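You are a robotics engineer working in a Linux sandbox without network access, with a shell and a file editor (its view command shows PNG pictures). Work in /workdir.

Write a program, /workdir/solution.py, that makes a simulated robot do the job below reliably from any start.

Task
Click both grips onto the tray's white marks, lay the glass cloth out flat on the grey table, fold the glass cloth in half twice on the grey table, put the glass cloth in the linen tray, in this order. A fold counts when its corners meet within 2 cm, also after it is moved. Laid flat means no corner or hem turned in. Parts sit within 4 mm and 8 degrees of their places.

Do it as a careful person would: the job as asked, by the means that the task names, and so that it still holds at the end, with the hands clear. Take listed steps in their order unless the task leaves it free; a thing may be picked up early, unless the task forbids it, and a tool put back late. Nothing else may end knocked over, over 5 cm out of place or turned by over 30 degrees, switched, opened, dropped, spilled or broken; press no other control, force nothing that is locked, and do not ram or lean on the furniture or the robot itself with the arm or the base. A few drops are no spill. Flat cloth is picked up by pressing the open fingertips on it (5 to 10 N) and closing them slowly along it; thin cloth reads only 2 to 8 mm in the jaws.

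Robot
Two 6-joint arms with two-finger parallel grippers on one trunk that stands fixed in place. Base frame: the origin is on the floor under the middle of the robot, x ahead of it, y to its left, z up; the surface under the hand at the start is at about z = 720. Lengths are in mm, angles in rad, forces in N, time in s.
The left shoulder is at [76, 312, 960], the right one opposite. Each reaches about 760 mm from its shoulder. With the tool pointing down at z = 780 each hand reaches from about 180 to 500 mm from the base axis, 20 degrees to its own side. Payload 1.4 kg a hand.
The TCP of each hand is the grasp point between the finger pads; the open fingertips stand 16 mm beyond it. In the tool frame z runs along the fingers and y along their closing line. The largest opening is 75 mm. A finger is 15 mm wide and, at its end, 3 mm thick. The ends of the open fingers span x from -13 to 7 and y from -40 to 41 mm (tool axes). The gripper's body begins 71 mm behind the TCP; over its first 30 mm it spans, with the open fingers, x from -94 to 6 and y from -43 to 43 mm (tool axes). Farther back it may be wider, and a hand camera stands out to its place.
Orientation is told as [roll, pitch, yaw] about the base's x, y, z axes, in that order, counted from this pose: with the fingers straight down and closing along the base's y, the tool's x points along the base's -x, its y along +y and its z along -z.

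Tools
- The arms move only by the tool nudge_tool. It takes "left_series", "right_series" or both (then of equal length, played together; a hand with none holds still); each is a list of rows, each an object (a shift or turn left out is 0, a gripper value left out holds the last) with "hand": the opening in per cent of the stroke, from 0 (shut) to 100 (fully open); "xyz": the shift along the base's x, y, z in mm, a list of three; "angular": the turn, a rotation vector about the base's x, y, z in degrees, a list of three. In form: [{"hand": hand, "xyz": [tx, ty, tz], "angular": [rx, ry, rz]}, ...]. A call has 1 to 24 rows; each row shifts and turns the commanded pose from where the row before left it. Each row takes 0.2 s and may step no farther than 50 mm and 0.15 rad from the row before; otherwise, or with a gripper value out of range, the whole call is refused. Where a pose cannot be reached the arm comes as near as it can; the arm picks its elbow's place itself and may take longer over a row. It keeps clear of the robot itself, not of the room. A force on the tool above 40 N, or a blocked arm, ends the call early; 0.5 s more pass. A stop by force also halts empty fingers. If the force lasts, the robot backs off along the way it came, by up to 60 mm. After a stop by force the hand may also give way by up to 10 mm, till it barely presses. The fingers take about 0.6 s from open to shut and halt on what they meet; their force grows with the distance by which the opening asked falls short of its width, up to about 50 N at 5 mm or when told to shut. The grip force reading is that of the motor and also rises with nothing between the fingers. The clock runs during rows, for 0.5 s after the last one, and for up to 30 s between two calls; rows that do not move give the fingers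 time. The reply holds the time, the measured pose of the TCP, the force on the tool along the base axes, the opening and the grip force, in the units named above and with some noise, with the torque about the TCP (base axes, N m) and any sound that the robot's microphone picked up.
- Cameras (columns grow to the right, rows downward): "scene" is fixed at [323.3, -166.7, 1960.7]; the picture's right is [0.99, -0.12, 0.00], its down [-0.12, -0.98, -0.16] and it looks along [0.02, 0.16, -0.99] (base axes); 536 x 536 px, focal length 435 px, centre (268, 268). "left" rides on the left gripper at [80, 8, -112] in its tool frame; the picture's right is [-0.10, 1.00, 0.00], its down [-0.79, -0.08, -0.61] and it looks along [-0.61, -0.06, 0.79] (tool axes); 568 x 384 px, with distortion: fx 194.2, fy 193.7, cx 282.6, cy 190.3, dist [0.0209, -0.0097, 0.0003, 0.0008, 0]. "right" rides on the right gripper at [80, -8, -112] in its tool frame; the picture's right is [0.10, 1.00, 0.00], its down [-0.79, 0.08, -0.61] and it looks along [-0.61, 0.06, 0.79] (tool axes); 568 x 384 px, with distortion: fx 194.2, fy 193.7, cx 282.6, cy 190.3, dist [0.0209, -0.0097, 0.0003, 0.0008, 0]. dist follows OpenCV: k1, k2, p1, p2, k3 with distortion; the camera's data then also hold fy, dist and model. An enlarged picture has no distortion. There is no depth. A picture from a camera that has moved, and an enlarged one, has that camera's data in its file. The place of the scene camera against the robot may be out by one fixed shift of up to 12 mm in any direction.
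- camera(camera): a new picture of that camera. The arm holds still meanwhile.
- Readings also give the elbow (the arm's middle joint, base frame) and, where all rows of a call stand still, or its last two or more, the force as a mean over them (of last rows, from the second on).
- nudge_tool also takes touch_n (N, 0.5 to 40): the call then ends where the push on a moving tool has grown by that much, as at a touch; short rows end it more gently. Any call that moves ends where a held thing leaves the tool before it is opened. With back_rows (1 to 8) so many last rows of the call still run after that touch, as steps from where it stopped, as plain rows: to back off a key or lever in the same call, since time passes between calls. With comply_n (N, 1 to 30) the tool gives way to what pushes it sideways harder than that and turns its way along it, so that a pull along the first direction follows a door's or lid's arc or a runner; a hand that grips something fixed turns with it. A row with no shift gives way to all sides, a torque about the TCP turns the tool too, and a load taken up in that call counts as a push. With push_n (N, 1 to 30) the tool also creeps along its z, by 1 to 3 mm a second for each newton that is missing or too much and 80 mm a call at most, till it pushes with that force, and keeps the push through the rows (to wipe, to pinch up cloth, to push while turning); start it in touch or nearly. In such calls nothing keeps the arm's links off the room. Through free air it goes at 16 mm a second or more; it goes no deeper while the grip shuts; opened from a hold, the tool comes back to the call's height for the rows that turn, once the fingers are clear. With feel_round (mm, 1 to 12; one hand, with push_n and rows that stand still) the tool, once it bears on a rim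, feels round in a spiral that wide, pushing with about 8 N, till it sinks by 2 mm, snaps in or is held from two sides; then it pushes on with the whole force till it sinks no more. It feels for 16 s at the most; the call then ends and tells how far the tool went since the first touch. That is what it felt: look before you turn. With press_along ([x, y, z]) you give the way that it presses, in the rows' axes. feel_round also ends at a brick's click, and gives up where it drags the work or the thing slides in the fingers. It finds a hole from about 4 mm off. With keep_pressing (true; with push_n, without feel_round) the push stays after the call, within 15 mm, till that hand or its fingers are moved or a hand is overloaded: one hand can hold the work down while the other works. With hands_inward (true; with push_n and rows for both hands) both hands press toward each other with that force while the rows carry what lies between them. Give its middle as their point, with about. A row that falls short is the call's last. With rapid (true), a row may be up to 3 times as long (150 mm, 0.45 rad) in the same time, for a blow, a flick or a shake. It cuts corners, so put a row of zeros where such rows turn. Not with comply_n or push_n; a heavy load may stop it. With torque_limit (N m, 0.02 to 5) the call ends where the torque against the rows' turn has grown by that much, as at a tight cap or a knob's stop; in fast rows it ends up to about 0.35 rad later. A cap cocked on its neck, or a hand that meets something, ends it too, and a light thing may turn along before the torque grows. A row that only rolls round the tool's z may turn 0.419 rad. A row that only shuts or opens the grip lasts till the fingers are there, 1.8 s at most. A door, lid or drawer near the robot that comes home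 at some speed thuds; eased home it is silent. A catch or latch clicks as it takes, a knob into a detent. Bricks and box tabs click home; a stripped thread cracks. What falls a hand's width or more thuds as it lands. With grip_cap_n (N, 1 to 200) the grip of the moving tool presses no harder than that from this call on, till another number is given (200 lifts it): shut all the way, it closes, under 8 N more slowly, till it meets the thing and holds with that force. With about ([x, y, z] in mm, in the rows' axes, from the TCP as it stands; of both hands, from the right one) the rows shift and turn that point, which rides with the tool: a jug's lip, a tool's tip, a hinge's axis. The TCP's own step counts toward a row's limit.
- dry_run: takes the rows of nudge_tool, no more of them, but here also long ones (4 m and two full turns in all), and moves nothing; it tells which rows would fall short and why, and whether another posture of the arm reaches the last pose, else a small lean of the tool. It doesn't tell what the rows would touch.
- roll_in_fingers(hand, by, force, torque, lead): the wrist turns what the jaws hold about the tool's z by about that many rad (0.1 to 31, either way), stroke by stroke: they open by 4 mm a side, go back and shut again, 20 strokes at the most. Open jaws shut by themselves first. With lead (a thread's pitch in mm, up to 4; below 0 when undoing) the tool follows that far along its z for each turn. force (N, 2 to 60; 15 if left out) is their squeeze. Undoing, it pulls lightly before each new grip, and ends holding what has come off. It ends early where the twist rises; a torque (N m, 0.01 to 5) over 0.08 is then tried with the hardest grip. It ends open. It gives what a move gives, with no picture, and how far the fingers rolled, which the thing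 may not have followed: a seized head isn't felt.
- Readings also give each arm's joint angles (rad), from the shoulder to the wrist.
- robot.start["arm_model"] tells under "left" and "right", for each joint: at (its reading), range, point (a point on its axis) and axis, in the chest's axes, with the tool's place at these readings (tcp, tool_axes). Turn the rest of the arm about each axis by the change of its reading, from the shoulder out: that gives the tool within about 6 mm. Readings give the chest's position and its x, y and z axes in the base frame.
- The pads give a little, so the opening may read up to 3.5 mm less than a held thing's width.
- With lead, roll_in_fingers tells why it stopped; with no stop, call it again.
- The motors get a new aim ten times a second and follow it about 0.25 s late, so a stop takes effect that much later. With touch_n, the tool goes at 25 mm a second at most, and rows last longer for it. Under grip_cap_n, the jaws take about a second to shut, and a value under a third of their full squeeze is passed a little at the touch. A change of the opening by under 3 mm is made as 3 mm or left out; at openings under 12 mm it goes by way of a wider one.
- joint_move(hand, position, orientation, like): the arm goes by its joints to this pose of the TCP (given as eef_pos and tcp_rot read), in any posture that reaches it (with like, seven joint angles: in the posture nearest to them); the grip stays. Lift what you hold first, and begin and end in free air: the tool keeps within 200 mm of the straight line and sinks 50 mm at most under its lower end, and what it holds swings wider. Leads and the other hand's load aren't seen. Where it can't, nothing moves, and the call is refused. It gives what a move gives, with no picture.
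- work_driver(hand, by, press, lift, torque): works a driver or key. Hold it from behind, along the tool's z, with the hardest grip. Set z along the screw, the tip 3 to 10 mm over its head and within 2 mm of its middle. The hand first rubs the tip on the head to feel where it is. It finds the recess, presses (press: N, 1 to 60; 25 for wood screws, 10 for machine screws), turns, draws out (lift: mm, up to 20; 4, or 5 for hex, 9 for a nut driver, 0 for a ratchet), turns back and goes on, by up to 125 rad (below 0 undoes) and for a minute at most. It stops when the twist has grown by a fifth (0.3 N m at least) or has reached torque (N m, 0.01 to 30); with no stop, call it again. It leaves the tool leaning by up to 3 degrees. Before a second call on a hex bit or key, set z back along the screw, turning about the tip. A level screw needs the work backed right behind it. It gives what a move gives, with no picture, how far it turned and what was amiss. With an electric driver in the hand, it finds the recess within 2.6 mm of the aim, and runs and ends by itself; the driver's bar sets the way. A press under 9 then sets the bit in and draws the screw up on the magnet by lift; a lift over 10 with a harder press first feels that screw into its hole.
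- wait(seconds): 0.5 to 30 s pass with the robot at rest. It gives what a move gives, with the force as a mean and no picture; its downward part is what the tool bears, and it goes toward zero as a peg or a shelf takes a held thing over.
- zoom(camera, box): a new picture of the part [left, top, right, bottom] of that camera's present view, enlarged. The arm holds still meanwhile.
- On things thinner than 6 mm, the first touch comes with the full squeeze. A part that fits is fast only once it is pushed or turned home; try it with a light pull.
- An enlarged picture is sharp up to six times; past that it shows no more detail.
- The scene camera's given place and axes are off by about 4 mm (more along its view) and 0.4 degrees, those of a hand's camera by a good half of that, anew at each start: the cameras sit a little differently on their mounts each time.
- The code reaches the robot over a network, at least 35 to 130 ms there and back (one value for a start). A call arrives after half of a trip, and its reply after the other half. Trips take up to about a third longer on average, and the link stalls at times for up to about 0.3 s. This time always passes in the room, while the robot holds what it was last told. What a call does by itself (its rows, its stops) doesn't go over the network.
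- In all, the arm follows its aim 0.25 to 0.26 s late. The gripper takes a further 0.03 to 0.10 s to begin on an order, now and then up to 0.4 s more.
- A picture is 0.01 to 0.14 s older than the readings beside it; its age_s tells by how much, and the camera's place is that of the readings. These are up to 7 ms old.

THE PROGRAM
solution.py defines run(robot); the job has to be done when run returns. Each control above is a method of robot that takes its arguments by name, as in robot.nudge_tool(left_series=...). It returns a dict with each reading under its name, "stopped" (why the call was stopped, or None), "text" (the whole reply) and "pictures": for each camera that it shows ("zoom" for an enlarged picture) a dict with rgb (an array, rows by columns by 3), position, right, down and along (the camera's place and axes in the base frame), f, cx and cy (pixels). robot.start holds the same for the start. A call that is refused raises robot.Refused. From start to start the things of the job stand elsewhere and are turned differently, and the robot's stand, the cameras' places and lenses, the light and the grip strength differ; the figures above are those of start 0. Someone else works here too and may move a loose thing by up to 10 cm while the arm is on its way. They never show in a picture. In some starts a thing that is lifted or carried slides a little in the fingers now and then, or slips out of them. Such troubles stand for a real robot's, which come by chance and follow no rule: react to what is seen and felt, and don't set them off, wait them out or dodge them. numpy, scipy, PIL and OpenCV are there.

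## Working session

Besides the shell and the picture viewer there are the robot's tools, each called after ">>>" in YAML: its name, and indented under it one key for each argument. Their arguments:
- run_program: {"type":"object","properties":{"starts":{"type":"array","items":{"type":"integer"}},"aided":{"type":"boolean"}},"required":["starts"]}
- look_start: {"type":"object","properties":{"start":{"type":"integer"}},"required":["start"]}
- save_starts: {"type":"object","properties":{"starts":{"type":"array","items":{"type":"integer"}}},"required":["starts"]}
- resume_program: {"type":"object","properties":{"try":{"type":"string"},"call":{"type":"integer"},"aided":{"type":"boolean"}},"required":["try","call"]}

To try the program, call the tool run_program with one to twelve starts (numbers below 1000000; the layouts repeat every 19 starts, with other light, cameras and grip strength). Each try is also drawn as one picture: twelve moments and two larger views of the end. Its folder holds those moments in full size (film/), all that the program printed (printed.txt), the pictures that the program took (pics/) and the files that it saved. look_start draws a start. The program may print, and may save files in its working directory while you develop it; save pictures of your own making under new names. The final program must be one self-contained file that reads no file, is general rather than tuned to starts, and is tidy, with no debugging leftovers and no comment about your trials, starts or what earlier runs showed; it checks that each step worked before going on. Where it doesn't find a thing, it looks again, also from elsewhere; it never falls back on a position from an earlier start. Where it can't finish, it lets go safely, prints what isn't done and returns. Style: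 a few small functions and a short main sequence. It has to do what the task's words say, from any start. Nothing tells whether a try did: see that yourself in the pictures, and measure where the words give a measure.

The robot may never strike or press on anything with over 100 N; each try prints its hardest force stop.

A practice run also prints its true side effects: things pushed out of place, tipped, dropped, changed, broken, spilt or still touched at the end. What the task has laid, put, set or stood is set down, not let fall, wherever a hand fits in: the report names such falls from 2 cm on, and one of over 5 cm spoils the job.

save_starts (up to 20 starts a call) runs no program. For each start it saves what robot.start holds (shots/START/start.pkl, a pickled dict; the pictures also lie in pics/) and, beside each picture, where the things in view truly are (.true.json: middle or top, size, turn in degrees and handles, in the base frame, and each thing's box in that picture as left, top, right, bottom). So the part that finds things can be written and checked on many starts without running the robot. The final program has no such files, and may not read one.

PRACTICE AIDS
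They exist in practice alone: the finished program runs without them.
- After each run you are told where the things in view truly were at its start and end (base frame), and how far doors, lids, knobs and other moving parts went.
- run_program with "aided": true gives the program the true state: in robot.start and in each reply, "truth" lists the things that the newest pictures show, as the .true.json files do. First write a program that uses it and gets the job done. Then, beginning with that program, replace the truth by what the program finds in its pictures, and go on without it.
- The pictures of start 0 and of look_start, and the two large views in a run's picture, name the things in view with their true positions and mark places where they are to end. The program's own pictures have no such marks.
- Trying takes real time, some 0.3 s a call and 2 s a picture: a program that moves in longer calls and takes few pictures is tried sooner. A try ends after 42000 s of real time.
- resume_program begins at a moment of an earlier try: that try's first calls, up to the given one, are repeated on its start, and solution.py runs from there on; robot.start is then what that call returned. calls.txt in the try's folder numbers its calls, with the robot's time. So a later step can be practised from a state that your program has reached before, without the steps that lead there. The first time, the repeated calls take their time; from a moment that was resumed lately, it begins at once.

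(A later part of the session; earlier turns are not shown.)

View /workdir/m.png

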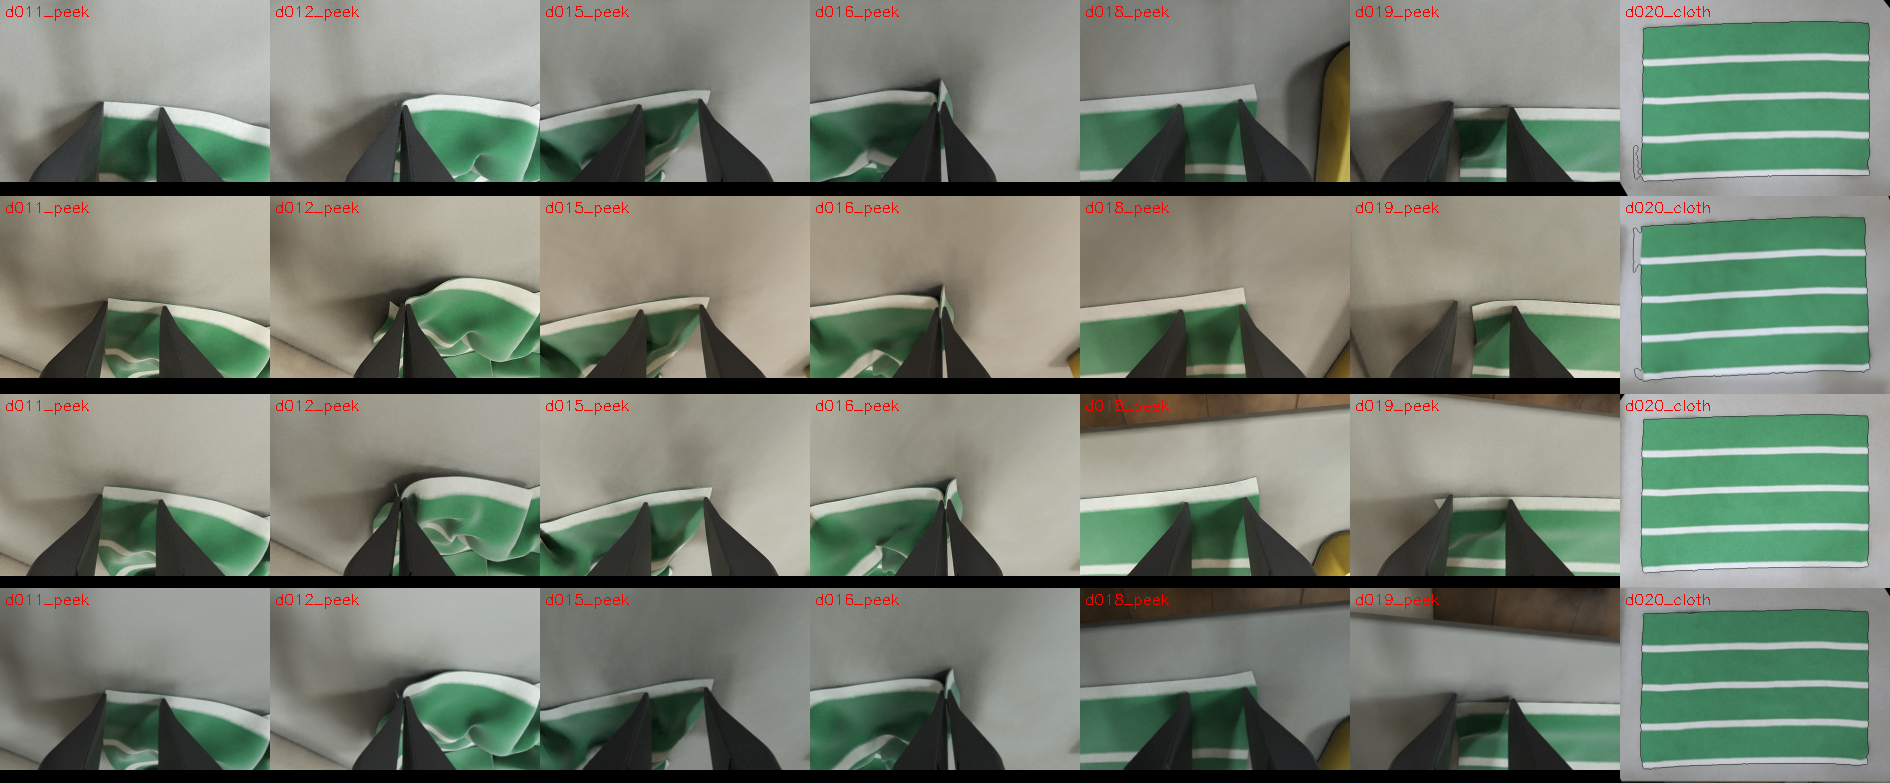

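```bash
cd /workdir && ls && wc -l src/*.py
```

```text
__pycache__
b.sh
cl.sh
dev
gl.sh
kin_test.py
l.sh
lg.sh
m.png
m1.png
m2.sh
mk.sh
mm.sh
mont.py
pics
r3.sh
runs
sh.sh
shots
solution.py
src
src_old4
src_old5
st.py
start0
v.sh
x2.sh
x3.sh
x4.py
   64 src/0_dev.py
  341 src/1_core.py
  124 src/2_vision.py
  249 src/3_tray.py
  129 src/4_see.py
  313 src/5_cloth.py
   50 src/6_main.py
 1270 total
```

```bash
cd /workdir && cat src/5_cloth.py src/6_main.py
```

```text
# ---------------------------------------------------------------- taking hold of the cloth

TOUCH = TABLE + TIP  # the TCP's height when the fingertips stand on the table
PINCH = 42.0  # the opening with which the pinch of a hem begins
INSET = (24.0, 7.0)  # from a corner to its pinch: along the long edge, and inward
NEAR_EDGE = 285.0  # where the spread cloth is to begin, clear of the trunk


def sight_tray(rig, tray):
    """Learn both arms' errors from the tray, in postures like those for the cloth."""
    for hand in HANDS:
        for across, z, degrees, lean in ((-190, 880, 40, 25), (-170, 830, 15, 30)):
            place = tray.point(-110, across, z)
            rig.travel({hand: holding(rig, hand, np.r_[max(place[0], 335), place[1:]], facing(degrees, lean))})
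            rig.sight_fingers(hand)
            rig.locate(hand, tray.outline, yellowness)
        park(rig, [hand])


def leaning(rig, hand, place, degrees, leans=(20, 27, 34, 41, 47, 10, 0, -10)):
    """The tool at a place with the first lean that reaches it."""
    for lean in leans:
        pose = Pose(place, facing(degrees, lean))
        if rig.reaches(hand, pose) and rig.reaches(hand, pose, 12 * UP) and rig.reaches(hand, raised(pose, 90)):
            return pose
    raise Trouble("a place on the cloth is out of reach")


def tilted(rot, way, degrees):
    """A tool's orientation with the wrist tipped along a level way."""
    return turn(np.radians(degrees) * np.cross(UP, way)) @ rot


def holding(rig, hand, place, rot, way=heading(180)):
    """The pose at a place, tilted along a way or leant as little as the reach needs."""
    for tilt, lean in sorted(product(range(-42, 46, 7), range(-25, 46, 5)), key=lambda change: 2 * change[0] ** 2 + change[1] ** 2):
        pose = Pose(place, tilted(rot, way, tilt) @ turn([0.0, -np.radians(lean), 0.0]))
        if rig.reaches(hand, pose):
            if tilt or lean: print("      holding", hand, place, tilt, lean)  # DEV
            return pose
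    raise Trouble("a place for the cloth is out of reach")


def through(*stages):
    return {h: [stage[h] for stage in stages] for h in stages[0]}


def approach(rig, cloth, goals, opening):
    """Come over a cloth that lies level, and match the hands' pictures to it."""
    rig.jaws(list(goals), opening)
    rig.travel({h: holding(rig, h, goal.pos + 120 * UP, goal.rot) for h, goal in goals.items()})
    for hand in goals:
        rig.locate(hand, cloth.outline, greenness)
    rig.move({h: raised(goal, 50) for h, goal in goals.items()})
    for hand in goals:
        rig.locate(hand, cloth.outline, greenness)


def bear_down(rig, goals, force):
    """Press the open fingertips down till they have found the table's height and slope; gives the poses in which they rest."""
    rig.settle({h: raised(goal, 8) for h, goal in goals.items()})
    rig.move({h: raised(goal, 1) for h, goal in goals.items()}, step=8)
    for _ in range(4):
        with suppress(Trouble):
            rig.press(goals, force)
        misses = [rig.rests_at(h, goal) for h, goal in goals.items()]
        print("      felt", [(round(m[0], 1), round(np.degrees(m[1]), 2)) for m in misses], [rig.now[h + "_contact_force"][2] for h in goals], [rig.pose(h).pos - goal.pos for h, goal in goals.items()])  # DEV
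        goals = {h: Pose(at(rig.pose(h).pos, goal.pos[2]), goal.rot) for h, goal in goals.items()}
        if all(abs(slope) < 0.008 and abs(height) < 2 for height, slope in misses):
            break
    return goals


def pinch(rig, goals, force=10):
    """Press the open fingertips on the cloth, gather it between them and lift it a little; gives the poses of the pinch."""
    goals = bear_down(rig, goals, 12)
    peek(rig, goals, "pressed")  # DEV
    for _ in range(6):
        with suppress(Trouble):  # a call may end as the cloth shifts under the fingers
            rig.press(goals, force)
            rig.jaws(list(goals), *np.arange(max(rig.width(h) for h in goals) - 7, 11.5, -7), 0)
            break
    with suppress(Trouble):
        rig.move({h: [goal, raised(goal, 22)] for h, goal in goals.items()}, step=15)
    peek(rig, goals, f"pinched {[rig.width(h) for h in goals]}")  # DEV
    return goals


def check_hold(rig, hands, layers=1):
    if min(rig.width(h) for h in hands) < 1.8 * layers - 0.9:
        raise Trouble("the fingers do not hold the cloth")


def smooth_out(rig, goals, outward):
    """Set pinched hems down, and open the fingers on them so that the outer ones iron the pleats flat."""
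    rig.settle({h: raised(goal, 8) for h, goal in goals.items()}, within=2, tries=2)
    rig.move({h: raised(goal, 1) for h, goal in goals.items()}, step=8)
    rig.press(goals, 5)
    openings = np.linspace(14, PINCH, 4)
    paths = {h: [Pose(goal.pos + opening / 2 * outward[h], goal.rot) for opening in openings] for h, goal in goals.items()}
    rig.move(paths, load=5 * UP, openings=openings)
    peek(rig, goals, "opened")  # DEV
    rig.move({h: [raised(rig.pose(h), height) for height in (0, 45)] for h in goals}, step=12)


# ---------------------------------------------------------------- spreading

def outward_of(corner):
    return side_of(corner.hand) * heading(corner.inward + 90)


def corner_pose(rig, hand, corner, inset=INSET):
    return leaning(rig, hand, at(corner.place - inset[0] * outward_of(corner) + inset[1] * heading(corner.inward), TOUCH), corner.inward)


def close_look(rig, hand, corner, within):
    """Find a corner again in the hand's picture."""
    view = rig.glance(hand)
    seen = find_corners(view, corner.place, within + 45, corner.inward + np.arange(-15, 16, 3), step=0.5 if within < 30 else 1.0, by_stripe=0)
    print("   near", hand, [(round(float(k.score), 2), (k.place - corner.place)[:2].round(1).tolist(), int(k.inward), k.hand, k.hemmed) for k in seen]); save("close", view.image)  # DEV
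    seen = [other for other in seen if other[3:] == corner[3:] and norm(other.place - corner.place) < within]
    if not seen:
        raise Trouble("the corner is no longer there")
    return seen[0]


def take_corner(rig, hand, corner):
    """Pinch up the hem next to a corner, with the outer finger just on its edge."""
    rig.jaws([hand], 62)
    rig.travel({hand: raised(corner_pose(rig, hand, corner), 90)})
    for _ in range(3):
        rig.jaws([hand], 62)
        rig.move({hand: raised(corner_pose(rig, hand, corner), 55)})
        corner = close_look(rig, hand, corner, 45)
        rig.settle({hand: raised(corner_pose(rig, hand, corner), 8)}, within=1.5)
        corner = close_look(rig, hand, corner, 15)
        rig.jaws([hand], PINCH)
        goals = pinch(rig, {hand: corner_pose(rig, hand, corner)})
        if 1.2 < rig.width(hand) < 3.3:
            return goals[hand]
        smooth_out(rig, goals, {hand: outward_of(corner)})
    raise Trouble("a corner would not be pinched")


def draw_out(rig, hand, corner, target):
    """Slide a corner to another place under the open fingertips, and turn it square to the robot."""
    rig.jaws([hand], 24)
    rig.travel({hand: raised(corner_pose(rig, hand, corner), 90)})
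    rig.move({hand: raised(corner_pose(rig, hand, corner), 55)})
    bear_down(rig, {hand: corner_pose(rig, hand, close_look(rig, hand, corner, 45), (23, 13))}, 8)
    rig.move({hand: leaning(rig, hand, at(target, TOUCH), 0)}, step=12, load=7 * UP)
    peek(rig, [hand], "slid")  # DEV
    rig.move({hand: [raised(rig.pose(hand), height) for height in (0, 45)]}, step=12)
    park(rig, [hand])


def tighten(rig, stage, span, most):
    """Draw the hands apart till the cloth holds them back; gives the span that keeps it just taut."""
    for span in np.arange(span + 12, most, 12):
        rig.move(stage(span), step=10)
        reached = (rig.pose("left").pos - rig.pose("right").pos)[1]
        if span - reached > 14:
            break
    print("   span", span, round(reached, 1))  # DEV
    return reached + 5


def hang_and_lay(rig, corners, middle):
    """Lift the cloth by two corners till it hangs free, and draw it down over the table."""
    first = take_corner(rig, "right", corners["right"])
    rig.move({"right": Pose(first.pos - 20 * outward_of(corners["right"]) + 15 * UP, first.rot)}, step=15)
    take_corner(rig, "left", corners["left"])

    def both(x, height, lean, span):
        return {h: Pose(np.array([x, middle + side_of(h) * span / 2, TOUCH + height]), facing(0, lean)) for h in HANDS}

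    def furthest(xs, height, lean):
        return next(x for x in xs if all(rig.reaches(h, pose) for h, pose in both(x, height, lean, span).items()))

    span = LONG - 2 * INSET[0] - PINCH - 20
    far, end = furthest(range(720, 400, -10), SHORT, 82) - 8, furthest(range(int(NEAR_EDGE), 400, 5), 0, 0) + INSET[1]
    rig.move(through(both(430, 170, 45, span - 15), both(540, SHORT, 68, span), both(far, SHORT, 82, span)), step=25)
    span = tighten(rig, lambda span: both(far, SHORT, 82, span), span, LONG - 20)
    peek(rig, [], f"hang {far} {end}")  # DEV
    rig.move(through(both(far, SHORT - 35, 80, span), both(end + 90, 90, 30, span), both(end + 5, 30, 3, span), both(end, 18, 0, span)), step=20)
    smooth_out(rig, both(end + 2, 0, 0, span), {h: side_of(h) * heading(90) for h in HANDS})
    park(rig)


def spread_further(rig, cloth, middle):
    """Take one step toward a flat cloth."""
    corners = corner_pair(cloth.corners(), 0)
    if not corners:
        raise Trouble("no two corners lie open")
    left = corners["left"]
    if norm(left.place - corners["right"].place) < 300:
        target = left.place + 130 * heading(left.inward + 135)
        draw_out(rig, "right", left, (max(target[0], 350), target[1]))
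    else:
        hang_and_lay(rig, corners, middle)


# ---------------------------------------------------------------- folding

def stripe_border(view, place, line):
    """How far ahead of a place the green gives way to the middle stripe."""
    green = (view.sample(grid(at(place, CLOTH_LEVEL - 1), (20, 6), line, 0.25), greenness) > 0).mean(1) > 0.5
    ends = np.nonzero(green[:-1] & ~green[1:])[0] / 4 - 20
    if not len(ends):
        raise Trouble("the middle stripe is not in sight")
    return ends[0]


def first_fold(rig, cloth, flat, middle):
    """Lift the long middle line till both halves hang together, and draw them down away from the robot."""
    ends = {h: flat[h].mean(0) for h in HANDS}
    line = bearing(ends["left"] - ends["right"]) - 90
    goals = {h: leaning(rig, h, at(ends[h] - 14 * side_of(h) * heading(line + 90), TOUCH), line - 90 * side_of(h), (10, 0, 20)) for h in HANDS}
    approach(rig, cloth, goals, 48)
    rig.settle({h: raised(goal, 9) for h, goal in goals.items()})
    print("   border", {h: stripe_border(rig.glance(h), goal.pos, line) for h, goal in goals.items()})  # DEV
    goals = pinch(rig, {h: Pose(goal.pos + stripe_border(rig.glance(h), goal.pos, line) * heading(line), goal.rot) for h, goal in goals.items()})
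    check_hold(rig, HANDS)
    span, end = norm(goals["left"].pos - goals["right"].pos) + 4, 500

    def both(x, height):
        places = {h: np.array([x, middle + side_of(h) * span / 2, TOUCH + height]) for h in HANDS}
        return {h: holding(rig, h, places[h], facing(-90 * side_of(h), 10)) for h in HANDS}

    rig.move(through(both(460, 185), both(end - 230, 175)), step=20)
    peek(rig, [], "hang")  # DEV
    rig.move(through(both(end - 195, 135), both(end - 145, 122), both(end - 90, 75), both(end - 16, 20), both(end, 9)), step=15)
    rig.move(through(*(both(end + opening / 2, 8) for opening in (16, 32, 48))), openings=(16, 32, 48))
    rig.move(through(both(end + 24, 9), both(end + 22, 55)), step=15)
    park(rig)


def strip_end(rig, guess, degrees):
    """The middle of the folded cloth's end that lies near a place, looking along the cloth toward it."""
    points = grid(at(guess, CLOTH_LEVEL), (50, 110), degrees)
    green = rig.look(guess, 120).sample(points, greenness) > 0
    across = green[:10].mean(0) > 0.8
    if across.sum() < 40:
        raise Trouble("the cloth's end is not in sight")
    last = len(green) - 1 - green[::-1, across].argmax(0)
    print("      end", last[::14] - 50)  # DEV
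    return points[int(np.median(last)), 110]


def second_fold(rig, cloth):
    """Sweep up both layers of the strip's right end and roll it over onto the left one, till the fold lies at the middle."""
    centre, size, line = cloth.box()
    line = wrap(line - 90, 180)
    way, half = heading(line + 90), size[0] / 2
    start = at(centre - half * way, TOUCH)

    def over(forward, height, tilt=0.0):
        return {"right": holding(rig, "right", start + forward * way + height * UP, tilted(facing(line, 15), -way, tilt), -way)}

    approach(rig, cloth, over(19, 1, 2.4), 52)
    pinch(rig, over(19, 1, 2.4))
    check_hold(rig, ["right"], layers=2)
    far = strip_end(rig, centre + half * way, line + 90)
    rig.move(through(over(70, 70), over(160, 140), over(half, 175)), step=20)
    start = at(far - 2 * half * way, TOUCH)
    rig.move(over(2 * half - 150, 125), step=15)
    forward = 2 * half - 66
    for _ in range(5):
        rig.move(over(forward, 60), step=15)
        excess = (far - strip_end(rig, far - half * way, line - 90)) @ way - half + 3
        print("   at", round(forward - 2 * half), "excess", round(excess, 1))  # DEV
        if excess < 2.5:
            break
        forward += np.clip(1.5 * excess, 7, 30)
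    rig.move(over(forward + 6, 18), step=12)
    rig.jaws(["right"], 14, 30, 30)
    peek(rig, ["right"], "opened")  # DEV
    rig.move(through(over(forward + 41, 16), over(forward + 47, 35), over(forward + 47, 70)), step=10)
    park(rig, ["right"])


# ---------------------------------------------------------------- putting it away

def stow(rig, cloth, tray):
    """Sweep up all four layers at their loose end, let them hang, and draw them down into the tray."""
    centre, size, line = cloth.box()
    line = wrap(line - 90, 180)
    way = heading(line + 90)
    end = strip_end(rig, centre + size[0] / 2 * way, line + 90)
    upright = leaning(rig, "left", at(end - 28 * way - 25 * heading(line), TOUCH + 2), line, (10, 0, 20))
    goals = {"left": Pose(upright.pos, tilted(upright.rot, way, 3.5))}
    rig.travel({"right": Pose(np.array([340.0, -335.0, 1020.0]), facing(0, 28))})
    approach(rig, cloth, goals, STROKE)
    start = pinch(rig, goals, force=13)["left"].pos
    check_hold(rig, ["left"], layers=3)

    def carried(place, degrees, tilt):
        ahead = heading(degrees + 90)
        return holding(rig, "left", place, tilted(turn(np.radians(degrees - line) * UP) @ upright.rot, ahead, tilt), ahead)

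    def over(along, height, tilt):
        return carried(tray.point(along, -20, FLOOR + TIP + height), tray.yaw + 90, tilt)

    rig.move({"left": [carried(start - 35 * way + 100 * UP, line, 5), carried(start - 100 * way + 265 * UP, line, 25),
                       carried(at((start + tray.point(60, 0, 0)) / 2, TOUCH + 285), 45, 25), over(60, 275, 25), over(125, 255, 25)]}, step=20)
    peek(rig, ["left"], "hang")  # DEV
    rig.move({"left": [over(120, 200, 20), over(82, 170, 15), over(-55, 55, -5), over(-60, 36, -15)]}, step=15)
    peek(rig, ["left"], "low")  # DEV
    rig.move({"left": [over(-60 - opening / 2, 36, -15) for opening in (20, 40, 60)]}, openings=(20, 40, 60))
    rig.move({"left": [over(-90, 37, -15), over(-90, 90, -5)]}, step=15)
    park(rig)


# ---------------------------------------------------------------- the job

def fold_and_stow(rig):
    """Look at the cloth and take the step that its shape calls for, till it lies folded in the tray."""
    sight_tray(rig, find_tray(rig))
    folds = 0
    for _ in range(9):
        try:
            tray, cloth = find_tray(rig), Cloth(rig)
            dump(rig)  # DEV
            centre, size, line = cloth.box()
            middle = min(-60, tray.right_edge() - 300)
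            print("   box", centre, np.array(size), round(line, 1), "folds", folds)  # DEV
            if folds == 2 and np.abs(np.array(size) - (250, 152)).max() < 30:
                if tray.level_under(centre) == FLOOR:
                    return
                print("STEP stow")  # DEV
                stow(rig, cloth, tray)
            elif folds and np.abs(np.array(size) - (494, 155)).max() < 30:
                folds = 2
                print("STEP fold2")  # DEV
                second_fold(rig, cloth)
            elif flat := cloth.flat_corners():
                folds = 1
                print("STEP fold1")  # DEV
                first_fold(rig, cloth, flat, middle)
            else:
                if folds: raise SystemError  # DEV
                folds = 0
                print("STEP spread")  # DEV
                spread_further(rig, cloth, middle)
        except Trouble as trouble:
            print(f"Looking again: {trouble}.")
            if "no two corners" in str(trouble): break  # DEV
            let_go(rig, HANDS)
        except SystemError: break  # DEV
    raise Trouble("the cloth is not folded in the tray")


def run(robot):
    rig = Rig(robot)
    try:
        park(rig)
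        fit_grips(rig)
        fold_and_stow(rig)
    except Trouble as trouble:
        builtins.print("FAILED", trouble)  # DEV
        let_go(rig, HANDS)
```

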